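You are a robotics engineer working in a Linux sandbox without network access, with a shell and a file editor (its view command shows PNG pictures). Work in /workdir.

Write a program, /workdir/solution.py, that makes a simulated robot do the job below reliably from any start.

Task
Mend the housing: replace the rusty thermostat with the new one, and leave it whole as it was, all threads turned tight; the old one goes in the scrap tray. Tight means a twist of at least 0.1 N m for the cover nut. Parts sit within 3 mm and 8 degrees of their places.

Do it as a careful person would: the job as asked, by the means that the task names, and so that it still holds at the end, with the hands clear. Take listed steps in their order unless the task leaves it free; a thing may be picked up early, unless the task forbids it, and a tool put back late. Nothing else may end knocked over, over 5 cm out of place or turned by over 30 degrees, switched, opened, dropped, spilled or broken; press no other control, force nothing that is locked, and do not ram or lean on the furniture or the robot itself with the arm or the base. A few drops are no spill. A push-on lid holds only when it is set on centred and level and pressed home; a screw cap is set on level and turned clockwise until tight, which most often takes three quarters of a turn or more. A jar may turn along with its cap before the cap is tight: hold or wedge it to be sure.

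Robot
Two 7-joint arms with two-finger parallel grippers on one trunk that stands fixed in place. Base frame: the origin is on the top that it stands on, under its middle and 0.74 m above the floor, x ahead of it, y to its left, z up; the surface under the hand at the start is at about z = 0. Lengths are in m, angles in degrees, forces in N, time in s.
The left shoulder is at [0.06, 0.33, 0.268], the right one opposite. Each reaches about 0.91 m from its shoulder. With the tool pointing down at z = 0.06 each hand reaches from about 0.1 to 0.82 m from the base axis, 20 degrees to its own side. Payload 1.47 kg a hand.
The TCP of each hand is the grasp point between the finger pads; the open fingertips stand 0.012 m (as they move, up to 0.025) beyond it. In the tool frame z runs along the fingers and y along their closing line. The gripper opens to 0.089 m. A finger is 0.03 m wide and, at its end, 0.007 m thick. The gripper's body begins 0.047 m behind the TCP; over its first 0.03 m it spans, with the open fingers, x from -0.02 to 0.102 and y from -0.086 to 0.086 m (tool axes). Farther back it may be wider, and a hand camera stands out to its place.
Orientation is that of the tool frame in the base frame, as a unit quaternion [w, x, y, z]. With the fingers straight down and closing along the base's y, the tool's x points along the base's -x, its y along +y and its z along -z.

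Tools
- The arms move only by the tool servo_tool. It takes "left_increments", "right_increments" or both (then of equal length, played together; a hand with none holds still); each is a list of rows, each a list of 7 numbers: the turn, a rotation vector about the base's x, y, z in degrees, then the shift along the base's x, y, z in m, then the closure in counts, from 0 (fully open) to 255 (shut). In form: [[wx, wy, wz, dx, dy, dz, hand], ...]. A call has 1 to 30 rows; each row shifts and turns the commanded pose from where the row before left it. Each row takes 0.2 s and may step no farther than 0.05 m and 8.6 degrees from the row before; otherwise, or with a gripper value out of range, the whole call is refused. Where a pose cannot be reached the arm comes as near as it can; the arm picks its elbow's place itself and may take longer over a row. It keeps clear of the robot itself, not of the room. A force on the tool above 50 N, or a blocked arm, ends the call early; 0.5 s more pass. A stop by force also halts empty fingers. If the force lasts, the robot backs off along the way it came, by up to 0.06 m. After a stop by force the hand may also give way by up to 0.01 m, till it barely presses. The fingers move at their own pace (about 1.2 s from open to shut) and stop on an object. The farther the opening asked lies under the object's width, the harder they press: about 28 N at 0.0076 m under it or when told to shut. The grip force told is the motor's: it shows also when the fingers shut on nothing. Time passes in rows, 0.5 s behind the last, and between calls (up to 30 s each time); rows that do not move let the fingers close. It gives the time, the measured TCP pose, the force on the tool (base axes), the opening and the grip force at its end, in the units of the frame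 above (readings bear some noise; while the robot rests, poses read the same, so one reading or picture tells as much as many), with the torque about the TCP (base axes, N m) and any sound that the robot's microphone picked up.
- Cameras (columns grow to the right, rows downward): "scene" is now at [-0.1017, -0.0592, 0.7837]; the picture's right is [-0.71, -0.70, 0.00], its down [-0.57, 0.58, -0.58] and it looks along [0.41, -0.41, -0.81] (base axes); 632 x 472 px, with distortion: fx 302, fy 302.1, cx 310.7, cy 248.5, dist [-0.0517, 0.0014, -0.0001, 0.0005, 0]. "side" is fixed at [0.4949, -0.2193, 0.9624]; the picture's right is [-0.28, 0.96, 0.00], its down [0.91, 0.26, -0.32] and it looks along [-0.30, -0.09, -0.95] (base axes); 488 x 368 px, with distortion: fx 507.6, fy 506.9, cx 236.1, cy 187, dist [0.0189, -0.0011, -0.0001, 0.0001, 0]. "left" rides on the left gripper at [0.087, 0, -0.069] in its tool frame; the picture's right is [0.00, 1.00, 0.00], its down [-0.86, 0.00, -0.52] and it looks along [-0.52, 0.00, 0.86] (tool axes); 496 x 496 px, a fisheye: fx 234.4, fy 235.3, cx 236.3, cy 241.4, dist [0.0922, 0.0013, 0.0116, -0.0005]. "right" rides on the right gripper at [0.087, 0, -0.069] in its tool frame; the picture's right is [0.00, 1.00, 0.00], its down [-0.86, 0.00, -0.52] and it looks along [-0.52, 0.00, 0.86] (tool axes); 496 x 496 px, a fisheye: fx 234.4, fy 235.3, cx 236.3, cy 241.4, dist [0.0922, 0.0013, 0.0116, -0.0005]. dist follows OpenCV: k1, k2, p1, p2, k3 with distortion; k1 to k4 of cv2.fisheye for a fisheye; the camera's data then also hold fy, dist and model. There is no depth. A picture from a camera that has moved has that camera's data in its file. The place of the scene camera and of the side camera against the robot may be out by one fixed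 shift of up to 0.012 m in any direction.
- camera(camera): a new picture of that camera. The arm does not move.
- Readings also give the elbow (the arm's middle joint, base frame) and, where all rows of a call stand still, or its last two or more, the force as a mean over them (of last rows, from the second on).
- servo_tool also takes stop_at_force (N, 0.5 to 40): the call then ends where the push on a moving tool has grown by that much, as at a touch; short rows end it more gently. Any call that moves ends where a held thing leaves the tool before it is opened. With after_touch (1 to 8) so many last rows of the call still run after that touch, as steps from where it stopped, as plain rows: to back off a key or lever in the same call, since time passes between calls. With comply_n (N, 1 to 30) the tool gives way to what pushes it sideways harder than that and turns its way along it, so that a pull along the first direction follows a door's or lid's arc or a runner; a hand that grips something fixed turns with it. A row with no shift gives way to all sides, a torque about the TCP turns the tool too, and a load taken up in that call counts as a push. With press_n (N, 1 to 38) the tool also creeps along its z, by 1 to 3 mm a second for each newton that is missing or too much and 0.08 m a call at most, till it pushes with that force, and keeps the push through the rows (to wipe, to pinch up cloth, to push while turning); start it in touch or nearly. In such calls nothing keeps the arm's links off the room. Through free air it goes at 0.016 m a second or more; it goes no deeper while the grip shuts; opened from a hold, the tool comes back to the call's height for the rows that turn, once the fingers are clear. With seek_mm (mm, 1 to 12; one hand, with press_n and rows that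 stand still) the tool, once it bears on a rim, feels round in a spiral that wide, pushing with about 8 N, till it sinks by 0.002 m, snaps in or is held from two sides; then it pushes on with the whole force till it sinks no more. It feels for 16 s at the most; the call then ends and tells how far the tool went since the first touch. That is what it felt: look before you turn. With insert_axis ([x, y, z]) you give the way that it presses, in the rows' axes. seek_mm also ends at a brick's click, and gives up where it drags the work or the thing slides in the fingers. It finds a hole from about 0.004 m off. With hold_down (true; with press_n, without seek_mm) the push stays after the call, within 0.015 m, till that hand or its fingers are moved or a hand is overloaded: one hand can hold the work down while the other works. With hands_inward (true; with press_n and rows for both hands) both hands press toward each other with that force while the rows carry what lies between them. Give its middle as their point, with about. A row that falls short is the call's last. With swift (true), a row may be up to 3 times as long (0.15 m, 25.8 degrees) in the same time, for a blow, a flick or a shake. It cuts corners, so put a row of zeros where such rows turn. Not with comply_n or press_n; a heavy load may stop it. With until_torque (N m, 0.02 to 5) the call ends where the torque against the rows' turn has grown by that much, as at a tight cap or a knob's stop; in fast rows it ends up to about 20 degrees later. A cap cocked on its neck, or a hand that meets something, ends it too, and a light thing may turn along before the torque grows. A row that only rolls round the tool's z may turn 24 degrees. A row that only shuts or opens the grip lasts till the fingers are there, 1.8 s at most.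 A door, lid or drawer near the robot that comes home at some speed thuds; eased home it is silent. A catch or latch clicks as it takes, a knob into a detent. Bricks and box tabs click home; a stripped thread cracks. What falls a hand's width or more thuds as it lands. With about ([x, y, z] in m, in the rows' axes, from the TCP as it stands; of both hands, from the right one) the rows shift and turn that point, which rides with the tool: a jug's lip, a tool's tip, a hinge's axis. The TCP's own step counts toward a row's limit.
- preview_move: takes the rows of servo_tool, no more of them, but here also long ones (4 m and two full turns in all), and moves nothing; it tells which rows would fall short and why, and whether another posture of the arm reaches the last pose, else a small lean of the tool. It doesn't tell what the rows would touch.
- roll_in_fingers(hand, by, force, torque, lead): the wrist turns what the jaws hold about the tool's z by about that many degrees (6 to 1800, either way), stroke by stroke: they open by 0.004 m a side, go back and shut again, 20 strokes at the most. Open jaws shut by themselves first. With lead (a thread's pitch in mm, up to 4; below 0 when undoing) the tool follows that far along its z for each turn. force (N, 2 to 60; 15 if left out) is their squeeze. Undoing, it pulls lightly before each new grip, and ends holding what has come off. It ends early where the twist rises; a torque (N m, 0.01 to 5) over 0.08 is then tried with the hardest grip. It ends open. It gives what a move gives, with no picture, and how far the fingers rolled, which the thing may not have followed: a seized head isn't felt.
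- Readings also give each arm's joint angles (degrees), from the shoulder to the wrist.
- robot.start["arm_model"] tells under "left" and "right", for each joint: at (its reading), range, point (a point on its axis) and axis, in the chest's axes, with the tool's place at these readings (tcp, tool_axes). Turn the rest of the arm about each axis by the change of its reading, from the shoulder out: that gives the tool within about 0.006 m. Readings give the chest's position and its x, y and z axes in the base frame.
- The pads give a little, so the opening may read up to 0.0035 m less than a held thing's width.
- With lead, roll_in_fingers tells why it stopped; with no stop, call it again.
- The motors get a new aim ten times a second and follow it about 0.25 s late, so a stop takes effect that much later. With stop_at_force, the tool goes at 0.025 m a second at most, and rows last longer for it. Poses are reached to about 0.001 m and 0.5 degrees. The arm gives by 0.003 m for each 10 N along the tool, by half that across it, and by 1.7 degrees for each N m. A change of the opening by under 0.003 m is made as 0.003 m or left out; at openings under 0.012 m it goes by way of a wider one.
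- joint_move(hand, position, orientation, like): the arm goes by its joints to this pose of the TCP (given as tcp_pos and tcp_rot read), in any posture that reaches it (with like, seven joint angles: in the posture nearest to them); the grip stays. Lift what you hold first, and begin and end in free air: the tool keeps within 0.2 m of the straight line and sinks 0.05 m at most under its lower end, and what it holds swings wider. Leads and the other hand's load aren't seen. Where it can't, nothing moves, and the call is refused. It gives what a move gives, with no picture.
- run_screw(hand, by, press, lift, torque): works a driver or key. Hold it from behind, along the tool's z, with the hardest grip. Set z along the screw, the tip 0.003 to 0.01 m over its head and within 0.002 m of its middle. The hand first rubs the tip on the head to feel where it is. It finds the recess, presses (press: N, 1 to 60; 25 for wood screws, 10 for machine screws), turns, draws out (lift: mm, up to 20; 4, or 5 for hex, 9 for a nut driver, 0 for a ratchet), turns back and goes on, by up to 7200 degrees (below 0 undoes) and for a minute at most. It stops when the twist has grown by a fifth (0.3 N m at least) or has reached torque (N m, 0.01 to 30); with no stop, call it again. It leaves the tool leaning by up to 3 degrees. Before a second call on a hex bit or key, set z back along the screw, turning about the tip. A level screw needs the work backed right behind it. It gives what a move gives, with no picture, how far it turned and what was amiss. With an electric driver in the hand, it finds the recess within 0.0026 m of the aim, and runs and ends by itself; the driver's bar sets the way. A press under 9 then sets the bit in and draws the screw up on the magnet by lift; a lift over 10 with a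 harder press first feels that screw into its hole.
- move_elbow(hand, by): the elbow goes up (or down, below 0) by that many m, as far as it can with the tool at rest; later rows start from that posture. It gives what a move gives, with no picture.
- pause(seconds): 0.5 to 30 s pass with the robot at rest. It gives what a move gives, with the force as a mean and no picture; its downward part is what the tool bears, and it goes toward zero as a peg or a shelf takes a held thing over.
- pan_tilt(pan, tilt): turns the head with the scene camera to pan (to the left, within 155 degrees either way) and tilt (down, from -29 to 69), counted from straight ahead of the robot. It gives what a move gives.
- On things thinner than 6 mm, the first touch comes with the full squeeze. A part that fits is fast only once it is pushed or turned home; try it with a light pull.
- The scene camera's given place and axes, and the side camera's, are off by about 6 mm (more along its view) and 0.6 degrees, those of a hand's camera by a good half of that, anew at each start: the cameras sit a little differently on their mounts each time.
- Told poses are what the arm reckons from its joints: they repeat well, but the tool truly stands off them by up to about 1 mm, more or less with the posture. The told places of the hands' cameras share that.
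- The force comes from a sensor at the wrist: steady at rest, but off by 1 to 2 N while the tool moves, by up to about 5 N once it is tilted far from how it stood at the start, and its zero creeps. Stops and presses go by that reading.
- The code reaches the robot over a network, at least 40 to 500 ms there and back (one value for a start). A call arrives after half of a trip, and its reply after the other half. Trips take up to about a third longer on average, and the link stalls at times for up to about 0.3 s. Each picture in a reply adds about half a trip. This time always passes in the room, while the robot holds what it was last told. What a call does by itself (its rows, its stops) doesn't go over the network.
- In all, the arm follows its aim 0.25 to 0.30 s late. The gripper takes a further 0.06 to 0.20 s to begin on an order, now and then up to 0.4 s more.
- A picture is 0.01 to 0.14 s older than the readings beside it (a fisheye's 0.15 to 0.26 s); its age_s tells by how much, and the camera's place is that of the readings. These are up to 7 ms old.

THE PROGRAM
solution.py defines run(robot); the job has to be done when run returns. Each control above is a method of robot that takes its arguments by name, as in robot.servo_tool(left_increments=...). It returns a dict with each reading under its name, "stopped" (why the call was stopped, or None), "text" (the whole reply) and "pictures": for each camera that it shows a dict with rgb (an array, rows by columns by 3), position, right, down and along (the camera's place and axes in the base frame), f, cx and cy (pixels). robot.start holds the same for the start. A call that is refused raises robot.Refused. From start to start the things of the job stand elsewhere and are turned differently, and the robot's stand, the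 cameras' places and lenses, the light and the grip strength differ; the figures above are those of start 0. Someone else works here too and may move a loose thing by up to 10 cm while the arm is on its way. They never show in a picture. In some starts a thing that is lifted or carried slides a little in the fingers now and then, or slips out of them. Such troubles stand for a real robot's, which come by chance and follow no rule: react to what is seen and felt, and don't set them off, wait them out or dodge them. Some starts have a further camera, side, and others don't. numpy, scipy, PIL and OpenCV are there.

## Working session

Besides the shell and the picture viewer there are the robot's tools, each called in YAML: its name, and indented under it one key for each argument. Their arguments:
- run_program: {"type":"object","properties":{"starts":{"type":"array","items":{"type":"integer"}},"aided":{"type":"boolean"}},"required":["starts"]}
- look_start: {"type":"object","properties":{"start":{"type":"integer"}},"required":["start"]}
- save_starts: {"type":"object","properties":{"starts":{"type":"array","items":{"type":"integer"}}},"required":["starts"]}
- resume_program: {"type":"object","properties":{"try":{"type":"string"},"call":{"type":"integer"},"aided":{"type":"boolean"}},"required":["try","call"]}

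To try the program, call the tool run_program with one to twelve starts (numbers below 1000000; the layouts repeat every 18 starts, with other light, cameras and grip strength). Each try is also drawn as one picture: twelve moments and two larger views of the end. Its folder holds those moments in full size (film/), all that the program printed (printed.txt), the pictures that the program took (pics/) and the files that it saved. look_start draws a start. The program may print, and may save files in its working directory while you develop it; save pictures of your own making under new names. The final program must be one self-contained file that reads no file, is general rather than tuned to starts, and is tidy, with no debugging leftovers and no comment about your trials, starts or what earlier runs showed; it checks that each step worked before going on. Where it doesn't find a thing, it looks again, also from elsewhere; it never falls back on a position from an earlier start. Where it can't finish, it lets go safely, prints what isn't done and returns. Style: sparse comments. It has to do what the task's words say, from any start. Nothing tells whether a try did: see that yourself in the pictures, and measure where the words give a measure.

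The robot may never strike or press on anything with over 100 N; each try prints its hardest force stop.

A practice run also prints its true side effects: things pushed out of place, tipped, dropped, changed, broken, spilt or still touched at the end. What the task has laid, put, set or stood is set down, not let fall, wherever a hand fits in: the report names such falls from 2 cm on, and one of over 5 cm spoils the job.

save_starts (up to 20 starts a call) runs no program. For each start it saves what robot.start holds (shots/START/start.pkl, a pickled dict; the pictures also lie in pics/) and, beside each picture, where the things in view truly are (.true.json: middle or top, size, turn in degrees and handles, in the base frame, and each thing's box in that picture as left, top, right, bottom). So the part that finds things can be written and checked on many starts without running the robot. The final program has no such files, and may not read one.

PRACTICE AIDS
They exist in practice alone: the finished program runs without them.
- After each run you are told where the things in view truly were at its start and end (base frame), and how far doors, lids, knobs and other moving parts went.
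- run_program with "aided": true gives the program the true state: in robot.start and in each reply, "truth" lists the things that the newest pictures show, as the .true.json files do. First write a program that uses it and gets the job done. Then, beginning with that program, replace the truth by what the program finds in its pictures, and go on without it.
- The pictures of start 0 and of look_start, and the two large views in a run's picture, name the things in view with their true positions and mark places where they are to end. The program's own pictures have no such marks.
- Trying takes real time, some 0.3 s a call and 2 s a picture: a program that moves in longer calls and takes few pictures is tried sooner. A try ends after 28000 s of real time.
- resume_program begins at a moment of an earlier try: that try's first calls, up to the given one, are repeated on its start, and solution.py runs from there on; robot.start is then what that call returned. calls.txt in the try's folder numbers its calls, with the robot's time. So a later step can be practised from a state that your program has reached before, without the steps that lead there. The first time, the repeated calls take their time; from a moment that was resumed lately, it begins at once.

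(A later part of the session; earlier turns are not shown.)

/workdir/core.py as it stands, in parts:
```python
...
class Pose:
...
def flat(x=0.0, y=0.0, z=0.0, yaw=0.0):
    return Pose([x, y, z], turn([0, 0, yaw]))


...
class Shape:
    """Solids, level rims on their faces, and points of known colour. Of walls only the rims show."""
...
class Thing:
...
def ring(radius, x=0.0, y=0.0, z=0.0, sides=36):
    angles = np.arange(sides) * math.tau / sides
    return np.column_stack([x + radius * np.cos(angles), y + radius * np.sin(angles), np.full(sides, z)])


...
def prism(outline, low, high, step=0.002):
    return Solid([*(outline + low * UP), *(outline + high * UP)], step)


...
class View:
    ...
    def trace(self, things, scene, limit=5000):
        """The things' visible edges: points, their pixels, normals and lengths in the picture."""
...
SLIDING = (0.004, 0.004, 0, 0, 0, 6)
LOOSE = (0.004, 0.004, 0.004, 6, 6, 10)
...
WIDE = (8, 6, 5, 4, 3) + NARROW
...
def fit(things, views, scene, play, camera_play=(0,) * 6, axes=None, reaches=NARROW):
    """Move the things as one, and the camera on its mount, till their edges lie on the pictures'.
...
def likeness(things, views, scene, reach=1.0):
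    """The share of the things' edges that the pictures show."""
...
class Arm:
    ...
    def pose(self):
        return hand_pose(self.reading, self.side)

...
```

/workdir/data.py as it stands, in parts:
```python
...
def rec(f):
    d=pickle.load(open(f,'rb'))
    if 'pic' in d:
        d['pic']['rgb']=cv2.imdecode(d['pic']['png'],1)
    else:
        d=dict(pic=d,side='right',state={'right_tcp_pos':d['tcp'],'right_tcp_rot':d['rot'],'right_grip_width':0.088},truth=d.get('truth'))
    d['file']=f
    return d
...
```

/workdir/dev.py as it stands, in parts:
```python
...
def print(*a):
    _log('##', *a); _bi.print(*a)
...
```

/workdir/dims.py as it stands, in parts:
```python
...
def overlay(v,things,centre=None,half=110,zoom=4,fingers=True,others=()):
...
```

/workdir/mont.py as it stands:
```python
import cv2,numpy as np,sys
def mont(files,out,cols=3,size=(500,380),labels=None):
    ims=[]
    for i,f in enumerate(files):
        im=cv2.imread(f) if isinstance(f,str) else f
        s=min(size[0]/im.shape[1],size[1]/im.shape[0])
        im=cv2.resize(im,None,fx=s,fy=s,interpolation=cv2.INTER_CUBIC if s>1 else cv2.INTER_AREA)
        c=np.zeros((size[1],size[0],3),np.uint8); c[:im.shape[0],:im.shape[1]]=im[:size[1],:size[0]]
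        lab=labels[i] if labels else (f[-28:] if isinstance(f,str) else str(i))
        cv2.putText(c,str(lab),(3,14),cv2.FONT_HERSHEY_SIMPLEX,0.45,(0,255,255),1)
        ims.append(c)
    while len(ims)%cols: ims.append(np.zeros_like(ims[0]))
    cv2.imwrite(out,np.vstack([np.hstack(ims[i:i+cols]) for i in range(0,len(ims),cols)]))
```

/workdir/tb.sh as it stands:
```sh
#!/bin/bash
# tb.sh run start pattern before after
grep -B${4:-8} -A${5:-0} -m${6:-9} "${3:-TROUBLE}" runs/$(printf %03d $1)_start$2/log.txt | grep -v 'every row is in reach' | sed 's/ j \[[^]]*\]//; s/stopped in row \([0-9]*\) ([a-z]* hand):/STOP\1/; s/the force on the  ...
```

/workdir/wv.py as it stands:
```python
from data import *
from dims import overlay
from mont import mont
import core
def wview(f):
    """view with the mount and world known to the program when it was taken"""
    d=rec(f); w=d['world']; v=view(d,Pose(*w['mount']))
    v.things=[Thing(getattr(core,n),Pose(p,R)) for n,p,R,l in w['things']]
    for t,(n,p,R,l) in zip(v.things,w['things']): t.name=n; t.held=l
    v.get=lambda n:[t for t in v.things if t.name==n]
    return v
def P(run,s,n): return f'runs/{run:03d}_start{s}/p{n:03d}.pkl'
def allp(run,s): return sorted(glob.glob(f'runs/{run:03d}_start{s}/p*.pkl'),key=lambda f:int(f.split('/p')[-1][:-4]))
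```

```bash
cd /workdir && for k in cover rusty new nut; do echo -n "$k: "; grep -h "FORCED $k" runs/02[34]*/log.txt | sed 's/.*\[//; s/\].*//' | awk '{printf "%d\n",$3}' | sort -n | tr '\n' ' '; echo; done; W=330 ./tb.sh 24 125 'TROUBLE.*no way' 60 0 1 | grep -v pause | awk '/preview/{c++; if(c>4&&c%12)next} {print}' | tail -n 14;  echo; awk '/^[0-9]+ (servo|move_)/{a[++n]=$0} /TROUBLE.*no way/{for(i=n-5;i<=n;i++)print a[i]; exit}' runs/024_start131/log.txt | cut -c1-260; tail -n 150 runs/024_start131/log.txt | grep preview | sed 's/^[0-9]* //; s/row [0-9, ]*(/(/' | cut -c1-160 | sort | uniq -c | sort -rn | head -4
```

```text
cover: 148 148 148 151 166 166 170 191 191 191 191 191 191 191 191 191 191 191 191 191 191 192 192 192 192 192 192 216 216 223 241 242 291 291 
rusty: 112 115 116 151 166 166 166 169 169 172 174 194 194 194 194 194 194 195 
new: 141 141 142 144 165 166 166 166 167 167 170 170 191 191 192 192 194 194 196 
nut: 78 152 177 177 178 182 
>> lead [ 147.26 -171.86   27.35] True
383 servo l n1 g0  t 712.8 [0.1487, -0.1711, 0.1995] yaw 149.9 tilt 0.1 F [0.0, 0.0, 0.3] Tz 0.0 w 0.0888 0.1 
385 servo l n10 g0  t 715.9 [0.148, -0.1716, 0.1349] yaw -160.2 tilt 0.2 F [0.0, 0.0, 0.3] Tz 0.0 w 0.0888 0.1 
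387 camera left
391 servo l n30 g0  t 725.3 [0.2808, 0.0001, 0.1351] yaw 39.9 tilt 0.3 F [0.2, -0.2, 0.0] Tz -0.01 w 0.0888 0.1 
392 servo l n9 g0  t 727.9 [0.1475, -0.1715, 0.135] yaw -0.0 tilt 0.4 F [0.1, -0.3, 0.1] Tz 0.0 w 0.0888 0.1 
394 camera left
396 servo l n9 g0  t 732.6 [0.1484, -0.1714, 0.1348] yaw -49.9 tilt 0.2 F [-0.1, -0.4, 0.2] Tz 0.0 w 0.0888 0.0 
398 camera left
>> recognise rusty thermostat [ 147.25 -171.86   28.43] 0.584 0.898
>> STEP put the rusty thermostat in the scrap tray
401 move_ l  {'by': 0.2} t 749.0 [0.1485, -0.1714, 0.1347] yaw -49.8 tilt 0.2 F [0.0, -0.5, 0.2] Tz 0.0 w 0.0888 0.0 left hand out of reach, approached as far as the arm can: row 1
402 preview left left hand would fall short: row 1, 2, 3, 4, 5 (row 1: the arm would meet the other arm; short by 0.063 m and 0.0 degrees; another posture of the arm reaches the last pose
>> TROUBLE the left hand finds no way

730 servo l n1 g137  t 1214.0 [0.3001, 0.5804, 0.3797] yaw -135.0 tilt 0.2 F [-0.1, -0.9, 0.2] Tz -0.01 w 0.0408 0.1 j [-20, -26, -20, 115, -8, 90, 8] 
732 servo l n30 g137  t 1220.9 [0.3207, -0.1361, 0.2351] yaw -134.6 tilt 54.4 F [0.6, -0.7, 0.4] Tz 0.1 w 0.0411 0.1 j [49, 45, 50, 75, -67, 119, 140] 
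733 servo l n5 g137  t 1222.6 [0.3209, -0.1364, 0.0549] yaw -134.7 tilt 54.4 F [0.3, -0.7, 0.6] Tz 0.09 w 0.0411 0.0 j [49, 60, 46, 80, -72, 108, 153] 
737 servo l n10 g137 {'stop_at_force': 10} t 1227.1 [0.3129, -0.1435, 0.0619] yaw -134.8 tilt 54.4 F [0.4, -0.8, 0.3] Tz 0.1 w 0.0411 0.1 j [51, 60, 46, 78, -71, 109, 152] left hand out of reach, approached as far as the arm can: row 4 (row 4: the arm would me
738 servo l n1 g0  t 1228.8 [0.3129, -0.1434, 0.0618] yaw -134.8 tilt 54.4 F [0.4, -0.8, 0.3] Tz 0.1 w 0.0884 0.1 j [51, 60, 46, 78, -71, 109, 152] 
901 move_ l  {'by': 0.2} t 1259.4 [0.313, -0.1434, 0.0618] yaw -134.8 tilt 54.4 F [0.5, -0.8, 0.3] Tz 0.11 w 0.0884 0.1 j [51, 60, 46, 78, -71, 109, 152] left hand out of reach, approached as far as the arm can: row 1
     40 preview left left hand would fall short: (row 1: the arm would meet the other arm; short by 0.094 m and 0.0 degrees; another posture of the arm reaches the last
     38 preview left left hand would fall short: (row 1: the arm would meet the other arm; short by 0.093 m and 0.0 degrees; another posture of the arm reaches the last
     24 preview left left hand would fall short: (row 1: the arm would meet the other arm; short by 0.091 m and 0.0 degrees; another posture of the arm reaches the last
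     23 preview left left hand would fall short: (row 1: the arm would meet the other arm; short by 0.108 m and 0.0 degrees; another posture of the arm reaches the last
```

```bash
cd /workdir && python3 - <<'E'
from wv import *
for s,n in((125,398),(131,None)):
    d=rec(P(24,s,n) if n else allp(24,s)[-1])['state']; print({k:d[k] for k in d if 'elbow' in k or 'joint' in k or 'pos' in k})
E
grep -A12 '^398 ' runs/024_start125/log.txt | cut -c1-250;  grep -B8 -A8 '^730 ' runs/024_start131/log.txt | cut -c1-200; awk '/^403 /{on=1} on' runs/024_start125/log.txt | grep -v 'preview\|pause' | head -20 | cut -c1-220
```

```text
{'left_tcp_pos': [0.1484, -0.1714, 0.1348], 'left_joint angles': [36.8, 19.1, 46.5, 115.7, -17.8, 52.1, -137.1], 'left_elbow': [0.142, 0.222, 0.5328], 'right_tcp_pos': [0.2999, -0.5795, 0.3802], 'right_joint angles': [6.8, -33.4, -36.4, 114.8, -19.1, 93.0, 19.1], 'right_elbow': [-0.061, -0.3759, 0.5361], 'chest position': [0.0001, 0.0001, 0.2681]}
{'left_tcp_pos': [0.3209, -0.1359, 0.055], 'left_joint angles': [49.2, 60.0, 45.8, 80.3, -71.7, 107.8, 152.9], 'left_elbow': [0.2091, 0.0991, 0.3829], 'right_tcp_pos': [0.2998, -0.5797, 0.3804], 'right_joint angles': [-7.2, -28.5, -28.2, 114.8, -12.7, 91.2, 12.5], 'right_elbow': [-0.0409, -0.3421, 0.548], 'chest position': [0.0001, 0.0001, 0.2677]}
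398 camera left
>> recognise rusty thermostat [ 147.25 -171.86   28.43] 0.584 0.898
>> STEP put the rusty thermostat in the scrap tray
399 preview left left hand would fall short: row 1, 2, 3, 4, 5 (row 1: the arm would meet the other arm; short by 0.061 m and 0.0 degrees; another posture of the arm reaches the last pose
400 preview left left hand would fall short: row 1, 2, 3, 4, 5 (row 1: the arm would meet the other arm; short by 0.061 m and 0.0 degrees; another posture of the arm reaches the last pose
401 move_ l  {'by': 0.2} t 749.0 [0.1485, -0.1714, 0.1347] yaw -49.8 tilt 0.2 F [0.0, -0.5, 0.2] Tz 0.0 w 0.0888 0.0 j [47, 16, 35, 116, -12, 51, -141] left hand out of reach, approached as far as the arm can: row 1
402 preview left left hand would fall short: row 1, 2, 3, 4, 5 (row 1: the arm would meet the other arm; short by 0.063 m and 0.0 degrees; another posture of the arm reaches the last pose
403 preview left left hand would fall short: row 1, 2, 3, 4, 5 (row 1: the arm would meet the other arm; short by 0.063 m and 0.0 degrees; another posture of the arm reaches the last pose
>> TROUBLE the left hand finds no way
## Trying to put the rusty thermostat in the scrap tray: the left hand finds no way
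404 pause l  {'seconds': 0.5} t 751.0 [0.1485, -0.1714, 0.1347] yaw -49.8 tilt 0.2 F [0.1, -0.4, 0.1] Tz 0.0 w 0.0888 0.1 j [47, 16, 35, 116, -12, 51, -141] 
405 servo l n10 g0 {'stop_at_force': 10} t 752.8 [0.148, -0.1717, 0.1552] yaw -49.8 tilt 0.2 F [0.1, -0.4, 0.1] Tz -0.01 w 0.0888 0.1 j [46, 14, 36, 115, -11, 54, -142] left hand out of reach, approached as far as the arm can: row 5 (row 5: the arm w
>> STEP find the rusty thermostat
>> seated new thermostat [-0.55  0.12 -0.  ] -0.093
>> STEP put the cover back on
725 preview right every row is in reach
726 servo r n24 g189  t 1210.2 [0.2998, -0.5796, 0.3808] yaw 134.8 tilt 0.5 F [0.2, 0.1, 0.3] Tz 0.0 w 0.0228 0.1 j [-7, -28, -28, 115, -13, 91, 13] 
727 preview left every row is in reach
728 preview left every row is in reach
>> rescue cover 109.454 391 22 0 0 0.032 54 55
729 move_ l  {'by': 0.2} t 1212.2 [0.3002, 0.5803, 0.3796] yaw -135.0 tilt 0.3 F [0.1, -0.9, 0.2] Tz -0.01 w 0.0887 0.0 j [-20, -26, -20, 115, -8, 90, 8] left hand out of reach, approached as far as t
730 servo l n1 g137  t 1214.0 [0.3001, 0.5804, 0.3797] yaw -135.0 tilt 0.2 F [-0.1, -0.9, 0.2] Tz -0.01 w 0.0408 0.1 j [-20, -26, -20, 115, -8, 90, 8] 
731 preview left every row is in reach
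732 servo l n30 g137  t 1220.9 [0.3207, -0.1361, 0.2351] yaw -134.6 tilt 54.4 F [0.6, -0.7, 0.4] Tz 0.1 w 0.0411 0.1 j [49, 45, 50, 75, -67, 119, 140] 
733 servo l n5 g137  t 1222.6 [0.3209, -0.1364, 0.0549] yaw -134.7 tilt 54.4 F [0.3, -0.7, 0.6] Tz 0.09 w 0.0411 0.0 j [49, 60, 46, 80, -72, 108, 153] 
734 pause l  {'seconds': 0.5} t 1223.7 [0.3209, -0.1359, 0.055] yaw -134.8 tilt 54.4 F [0.3, -0.9, 0.3] Tz 0.1 w 0.0408 0.0 j [49, 60, 46, 80, -72, 108, 153] 
735 camera left
>> locate cover [370.11 -86.61  25.78] yaw 134.778 tilt 109.454 moved [0. 0. 0.] alike 0.453 col [0.79]
>> TROUBLE the cover is not where it was
## Trying to put the cover back on: the cover is not where it was
>> TROUBLE the left hand finds no way
## Trying to put the rusty thermostat in the scrap tray: the left hand finds no way
405 servo l n10 g0 {'stop_at_force': 10} t 752.8 [0.148, -0.1717, 0.1552] yaw -49.8 tilt 0.2 F [0.1, -0.4, 0.1] Tz -0.01 w 0.0888 0.1 j [46, 14, 36, 115, -11, 54, -142] left hand out of reach, approached as far as the ar
>> STEP find the rusty thermostat
406 servo l n1 g0  t 753.8 [0.148, -0.1716, 0.155] yaw -49.8 tilt 0.2 F [0.2, -0.5, 0.0] Tz 0.0 w 0.0888 0.0 j [46, 14, 36, 115, -11, 54, -142] 
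513 move_ l  {'by': 0.2} t 788.0 [0.148, -0.1716, 0.155] yaw -49.8 tilt 0.2 F [0.3, -0.6, 0.0] Tz 0.0 w 0.0888 0.0 j [46, 14, 36, 115, -11, 54, -142] left hand out of reach, approached as far as the arm can: row 1
>> TROUBLE the left hand finds no way
## Trying to find the rusty thermostat: the left hand finds no way
517 servo l n10 g0 {'stop_at_force': 10} t 791.0 [0.148, -0.1716, 0.155] yaw -49.8 tilt 0.2 F [0.4, -0.6, 0.1] Tz 0.0 w 0.0888 0.1 j [46, 14, 36, 115, -11, 54, -142] left hand out of reach, approached as far as the arm c
>> STEP find the rusty thermostat
518 servo l n1 g0  t 792.0 [0.148, -0.1716, 0.155] yaw -49.8 tilt 0.2 F [0.2, -0.5, 0.1] Tz -0.01 w 0.0888 0.0 j [46, 14, 36, 115, -11, 54, -142] 
520 servo l n9 g0  t 794.9 [0.1477, -0.1721, 0.1499] yaw -0.3 tilt 0.3 F [0.3, -0.7, 0.1] Tz 0.0 w 0.0888 0.0 j [51, 14, 31, 115, -9, 53, -94] 
522 camera left
525 servo l n30 g0  t 804.0 [0.1468, -0.1718, 0.2386] yaw -160.3 tilt 0.2 F [0.1, -0.9, 0.4] Tz 0.0 w 0.0888 0.2 j [58, 8, 23, 106, -3, 66, 102] 
526 servo l n1 g0  t 805.0 [0.1469, -0.1723, 0.2008] yaw -160.3 tilt 0.3 F [0.2, -0.6, -0.2] Tz 0.0 w 0.0888 0.0 j [58, 10, 23, 110, -4, 61, 103] 
528 camera left
530 servo l n9 g0  t 809.7 [0.1473, -0.1716, 0.1998] yaw -110.0 tilt 0.3 F [0.2, -0.5, 0.2] Tz 0.01 w 0.0888 0.0 j [61, 10, 20, 111, -3, 60, 152] 
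532 camera left
>> recognise rusty thermostat [ 147.51 -171.86   27.5 ] 0.475 0.933
>> lead [ 147.51 -171.86   27.5 ] True
```

```bash
cd /workdir && grep -n 'recognise cover\|T cover' runs/024_start131/log.txt | tail -n 6; awk '/camera/{c[++n]=$1" "$3} /recognise cover/{print c[n-2],c[n-1],c[n]}' runs/024_start131/log.txt | tail -n 1; python3 - <<'E'
from wv import *
v=wview(P(24,131,735)); c=v.get('COVER')[0]; sc=[t for t in v.things if t is not c]
a=overlay(v,v.things,c.centre,150,2); c0=c.centre
print(likeness([c],[v],sc), fit([c],[v],sc,LOOSE,reaches=WIDE),(c.centre-c0)*1e3)
cv2.imwrite('tmp/a.png',np.hstack([a,overlay(v,v.things,c0,150,2)]))
E
```

```text
395:      T cover (0.388, -0.09, 0.025) -38.0 110
398:      T cover (0.388, -0.089, 0.025) -38.0 110
400:      T cover (0.387, -0.089, 0.025) -38.0 110
404:      T cover (0.387, -0.088, 0.025) -38.0 110
406:      T cover (0.388, -0.089, 0.025) -38.0 110
490:      T cover (0.387, -0.088, 0.025) -39.0 110
260 right 264 right 268 right
0.11069004997124515 0.23376868962283426 [ 5.359086    0.01622823 -1.03276461]
```

View /workdir/tmp/a.png

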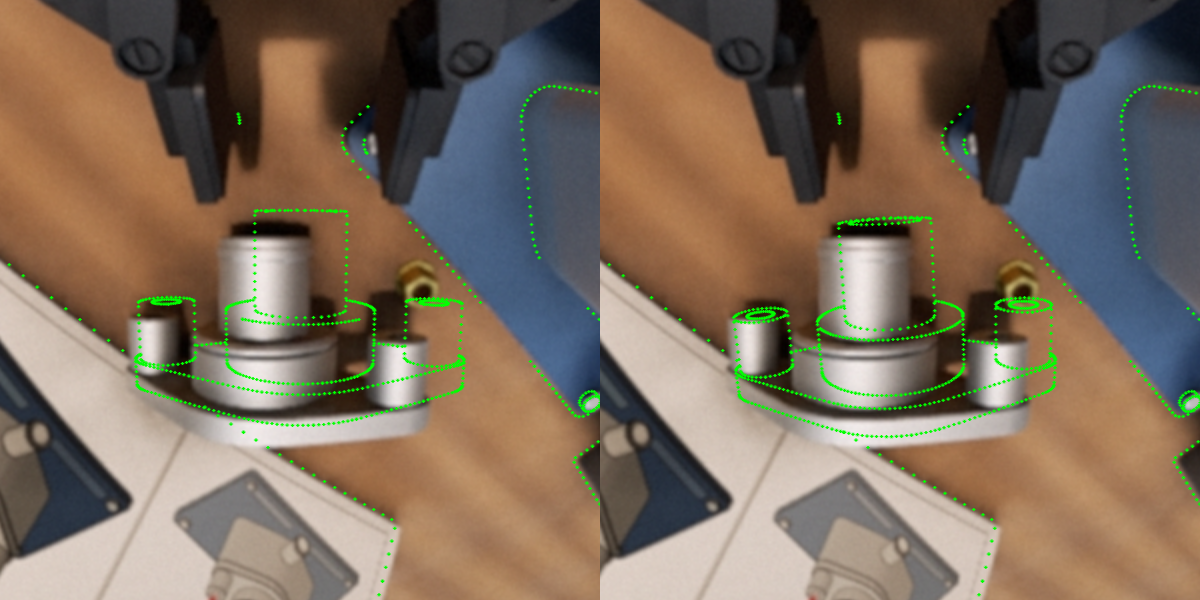

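```bash
cd /workdir && grep -h '>> tight' runs/024_*/log.txt | sed 's/\] \[.*\]/]/' | cut -c1-120; for s in 124 130; do grep -v 'preview\|pause' runs/024_start$s/log.txt | grep -B16 -m1 'TROUBLE.*come tight' | sed "s/ j \[[^]]*\]//; s/{'until_torque': 0.08}//" | cut -c1-190; done
```

```text
>> tight [0.   0.01 0.02 0.01 0.01 0.01 0.   0.01 0.01] 98.45
>> tight [0.   0.03 0.03 0.03 0.03 0.03 0.03 0.03 0.03] 94.349
>> tight [0.   0.14 0.18 0.17 0.22 0.28] 91.551
>> tight [0.   0.1  0.13 0.11 0.2  0.14 0.23 0.25] 92.825
>> tight [0.   0.13 0.13 0.17 0.24 0.25] 92.2
>> tight [0.   0.11 0.16 0.14 0.19 0.17 0.24 0.27] 92.825
>> tight [0.   0.1  0.17 0.13 0.18 0.23 0.26] 92.2
>> tight [0.   0.1  0.09 0.18 0.17 0.18 0.24 0.24] 92.825
>> tight [0.   0.16 0.19 0.17 0.25 0.29] 92.2
>> tight [0.   0.01 0.01 0.01 0.01 0.01 0.01 0.01 0.01] 94.7
>> tight [0.   0.08 0.14 0.16 0.2  0.25] 92.06
>> tight [0.   0.12 0.1  0.14 0.19 0.22 0.26] 92.825
>> tight [0.   0.12 0.11 0.14 0.17 0.23 0.24] 92.825
      T nut (0.26, -0.068, 0.104) 11.0 0
655 servo r n1 g255  t 1330.2 [0.2607, -0.0674, 0.1256] yaw -140.4 tilt 0.1 F [-0.3, -1.7, 1.1] Tz 0.02 w 0.0128 28.5 
      T nut (0.26, -0.068, 0.104) 9.0 0
656 servo r n1 g255  t 1331.4 [0.2607, -0.0674, 0.1256] yaw -142.6 tilt 0.1 F [-0.7, -1.5, 1.1] Tz 0.02 w 0.0128 28.3 
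      T nut (0.26, -0.068, 0.104) 7.0 0
657 servo r n1 g255  t 1332.5 [0.2607, -0.0674, 0.1256] yaw -144.3 tilt 0.1 F [-0.8, -1.6, 1.0] Tz 0.02 w 0.0128 27.8 
      T nut (0.26, -0.068, 0.104) 5.0 0
658 servo r n1 g255  t 1333.6 [0.2607, -0.0674, 0.1256] yaw -146.4 tilt 0.1 F [-0.7, -1.2, 1.1] Tz 0.01 w 0.0128 28.1 
      T nut (0.26, -0.068, 0.104) 3.0 0
659 servo r n1 g255  t 1334.8 [0.2607, -0.0674, 0.1256] yaw -148.4 tilt 0.1 F [-0.7, -1.7, 1.0] Tz 0.02 w 0.0128 27.7 
      T nut (0.26, -0.068, 0.104) 1.0 0
660 servo r n1 g255  t 1335.9 [0.2607, -0.0674, 0.1256] yaw -150.5 tilt 0.1 F [-0.5, -1.6, 1.0] Tz 0.02 w 0.0128 28.1 
      T nut (0.26, -0.068, 0.104) -1.0 0
>> tight [0.   0.01 0.02 0.01 0.01 0.01 0.   0.01 0.01] [0.02 0.  ] 98.45
661 servo r n1 g186  t 1337.4 [0.2607, -0.0674, 0.1255] yaw -150.5 tilt 0.1 F [-0.6, -1.4, 0.9] Tz 0.01 w 0.0243 0.0 
662 servo r n10 g186 {'stop_at_force': 8} t 1340.4 [0.2604, -0.0677, 0.1754] yaw -150.5 tilt 0.1 F [-0.3, -1.6, 0.9] Tz 0.0 w 0.0243 0.0 
>> TROUBLE the nut does not come tight
      T nut (0.26, 0.028, 0.101) -8.0 0
641 servo r n1 g255  t 1167.8 [0.2594, 0.0275, 0.1218] yaw -100.1 tilt 0.3 F [-0.4, -1.1, 0.3] Tz 0.01 w 0.0127 27.8 
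      T nut (0.26, 0.028, 0.101) -10.0 0
642 servo r n1 g255  t 1168.9 [0.2594, 0.0275, 0.1218] yaw -102.2 tilt 0.3 F [-0.4, -1.1, 0.4] Tz 0.02 w 0.0127 27.7 
      T nut (0.26, 0.028, 0.101) -12.0 0
643 servo r n1 g255  t 1170.0 [0.2593, 0.0275, 0.1218] yaw -104.1 tilt 0.3 F [-0.5, -0.9, 0.5] Tz 0.01 w 0.0127 27.4 
      T nut (0.26, 0.028, 0.101) -14.0 0
644 servo r n1 g255  t 1171.2 [0.2593, 0.0275, 0.1218] yaw -106.3 tilt 0.3 F [-0.4, -1.1, 0.3] Tz 0.01 w 0.0127 28.0 
      T nut (0.26, 0.028, 0.101) -16.0 0
645 servo r n1 g255  t 1172.3 [0.2593, 0.0275, 0.1218] yaw -108.1 tilt 0.3 F [-0.6, -1.2, 0.5] Tz 0.02 w 0.0127 27.8 
      T nut (0.26, 0.028, 0.101) -18.0 0
646 servo r n1 g255  t 1173.3 [0.2592, 0.0276, 0.1218] yaw -110.2 tilt 0.3 F [-0.3, -0.9, 0.3] Tz 0.02 w 0.0127 27.7 
      T nut (0.26, 0.028, 0.101) -20.0 0
>> tight [0.   0.01 0.01 0.01 0.01 0.01 0.01 0.01 0.01] [-0.01  0.01  0.01  0.02 -0.01  0.01  0.   -0.01] 94.7
647 servo r n1 g186  t 1174.8 [0.2593, 0.0275, 0.1217] yaw -110.2 tilt 0.3 F [-0.3, -1.1, 0.3] Tz 0.0 w 0.0245 0.0 
648 servo r n10 g186 {'stop_at_force': 8} t 1177.6 [0.2592, 0.0272, 0.1717] yaw -110.2 tilt 0.4 F [-0.3, -1.2, 0.0] Tz 0.01 w 0.0245 0.1 
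>> TROUBLE the nut does not come tight
```

```bash
cd /workdir && grep -v 'preview\|pause' runs/024_start128/log.txt | grep -B22 -m1 'TROUBLE.*nowhere' | grep -v ' T old' | sed "s/ j \[[^]]*\]//" | cut -c1-150
```

```text
359 servo r n2 g189  t 704.1 [0.2204, -0.2159, 0.0977] yaw -100.8 tilt 18.4 F [-1.3, -0.5, -0.5] Tz 0.06 w 0.0227 0.0 
360 servo r n10 g189 {'stop_at_force': 5} t 707.1 [0.224, -0.2246, 0.0695] yaw -100.8 tilt 18.4 F [-1.3, -0.6, -0.5] Tz 0.07 w 0.0227 0.0 
361 servo r n1 g255  t 709.0 [0.224, -0.2247, 0.0695] yaw -100.8 tilt 18.1 F [-1.3, -0.5, 0.0] Tz 0.06 w 0.012 27.4 
363 servo r n17 g255 {'stop_at_force': 12} t 714.9 [0.2234, -0.2247, 0.1193] yaw -100.8 tilt 18.1 F [-1.3, -0.8, -1.0] Tz 0.07 w 0.012 28.3 
365 camera right
>> hold rusty thermostat 0.657 0.527 [ 1.2   0.   -1.05] [ 0.27 -0.09 -0.6 ]
367 servo r n12 g255  t 721.7 [0.1994, -0.2152, 0.1167] yaw -152.6 tilt 24.0 F [-0.1, -0.1, -0.5] Tz 0.01 w 0.012 28.4 
369 camera right
>> hold rusty thermostat 0.643 0.506 [ 0.86  0.   -0.52] [-0.06  0.4   0.13]
371 servo r n10 g255  t 727.4 [0.2522, -0.1678, 0.26] yaw -139.8 tilt 0.2 F [-0.8, -0.7, -0.6] Tz 0.01 w 0.012 27.9 
373 camera right
375 servo r n9 g255  t 732.9 [0.1906, -0.1391, 0.26] yaw -89.8 tilt 0.3 F [-1.0, -0.5, -0.8] Tz 0.01 w 0.012 27.8 
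377 camera right
379 servo r n15 g255  t 739.5 [0.2693, -0.2333, 0.2599] yaw 170.5 tilt 0.3 F [-0.8, -0.4, -0.5] Tz 0.01 w 0.012 27.8 
381 camera right
>> TROUBLE the scrap tray is nowhere to be seen
```

```bash
cd /workdir && python3 - <<'E'
from wv import *
vs=[wview(P(24,128,n)) for n in(369,373,377,381)]
print([(t['centre'],t['yaw'],t['tilt']) for t in vs[1].rec['truth'] if t['name']=='scrap tray'])
t=vs[1].get('TRAY')[0]; print(t.pose.p,t.pose.yaw)
cv2.imwrite('tmp/a.png',np.hstack([cv2.resize(overlay(v,v.things,t.centre,120,1),(360,360)) for v in vs]))
for v in vs:
    t=v.get('TRAY')[0]; sc=[x for x in v.things if x is not t]; print(fit([t],[v],sc,SLIDING),t.pose.p,t.pose.yaw)
E
```

```text
[([0.195, -0.222, 0.018], -61.0, 0)]
[ 1.90894734e-01 -2.19406244e-01  6.93889390e-18] 117.1809860949731
0.4062609082388891 [ 1.91569712e-01 -2.19560060e-01  1.73472348e-17] 117.70780792283668
0.6801260676066399 [ 1.94616519e-01 -2.21349779e-01  1.38777878e-17] 118.79980599844087
0.5564952246125001 [ 1.93466051e-01 -2.21889020e-01  6.93889390e-18] 116.34024043824422
0.7470187620353586 [ 1.94667810e-01 -2.21189713e-01  2.08166817e-17] 118.9110304026838
```

View /workdir/tmp/a.png

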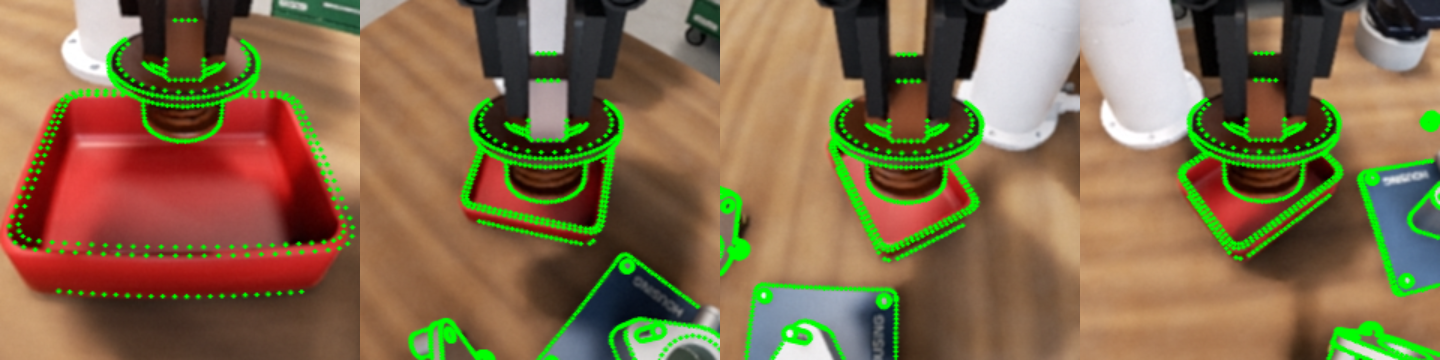

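```bash
cd /workdir && python3 - <<'E'
from wv import *
COLUMN = Shape([prism(ring(0.05, sides=16), 0, 0.25, 0.01)])
MAST = Shape([prism(ring(0.045, sides=16), 0, 0.07, 0.01), prism(ring(0.025, sides=8), 0.07, 0.6, 0.01)])
T=[Thing(COLUMN,flat(.06,y)) for y in(-.33,.33)]+[Thing(MAST,Pose())]
ims=[]
for s,n in((46,404),(46,400),(128,377),(128,381)):
    v=wview(P(24,s,n)); im=np.ascontiguousarray(v.rgb[...,::-1]).astype(np.uint8)
    for p in v.trace(T,[])[1]: cv2.circle(im,tuple(p.round().astype(int)),1,(0,255,0),-1)
    ims.append(im[::-1,::-1][120:400])
cv2.imwrite('tmp/a.png',np.vstack([np.hstack(ims[:2]),np.hstack(ims[2:])]))
E
grep -h -A1 'recognise nut' runs/02[234]*/log.txt | grep -B1 STEP | grep recognise | awk '{print $NF, $(NF-1)}' | sort -n | tr '\n' ';'
```

```text
0.554 93.498;0.595 160.076;0.618 160.692;0.618 5.056;0.658 142.483;0.663 90.299;0.677 160.663;0.688 91.229;0.713 93.453;0.714 99.271;0.721 1.781;0.734 2.24;0.74 5.599;0.768 2.787;0.77 1.091;0.774 0.769;0.776 3.479;0.777 1.527;0.778 0.384;0.786 2.311;0.79 95.209;0.794 0.938;0.796 2.509;0.799 3.822;0.808 2.864;0.81 0.703;0.811 0.427;0.812 3.934;0.814 1.46;0.818 2.552;0.819 1.365;0.819 1.955;0.825 1.578;0.831 2.975;0.832 1.594;0.834 1.219;0.837 1.436;0.84 1.654;0.84 2.646;0.841 0.696;0.841 0.988;0.852 1.789;0.854 2.061;0.86 2.094;0.862 1.974;0.872 2.487;0.879 2.302;
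```

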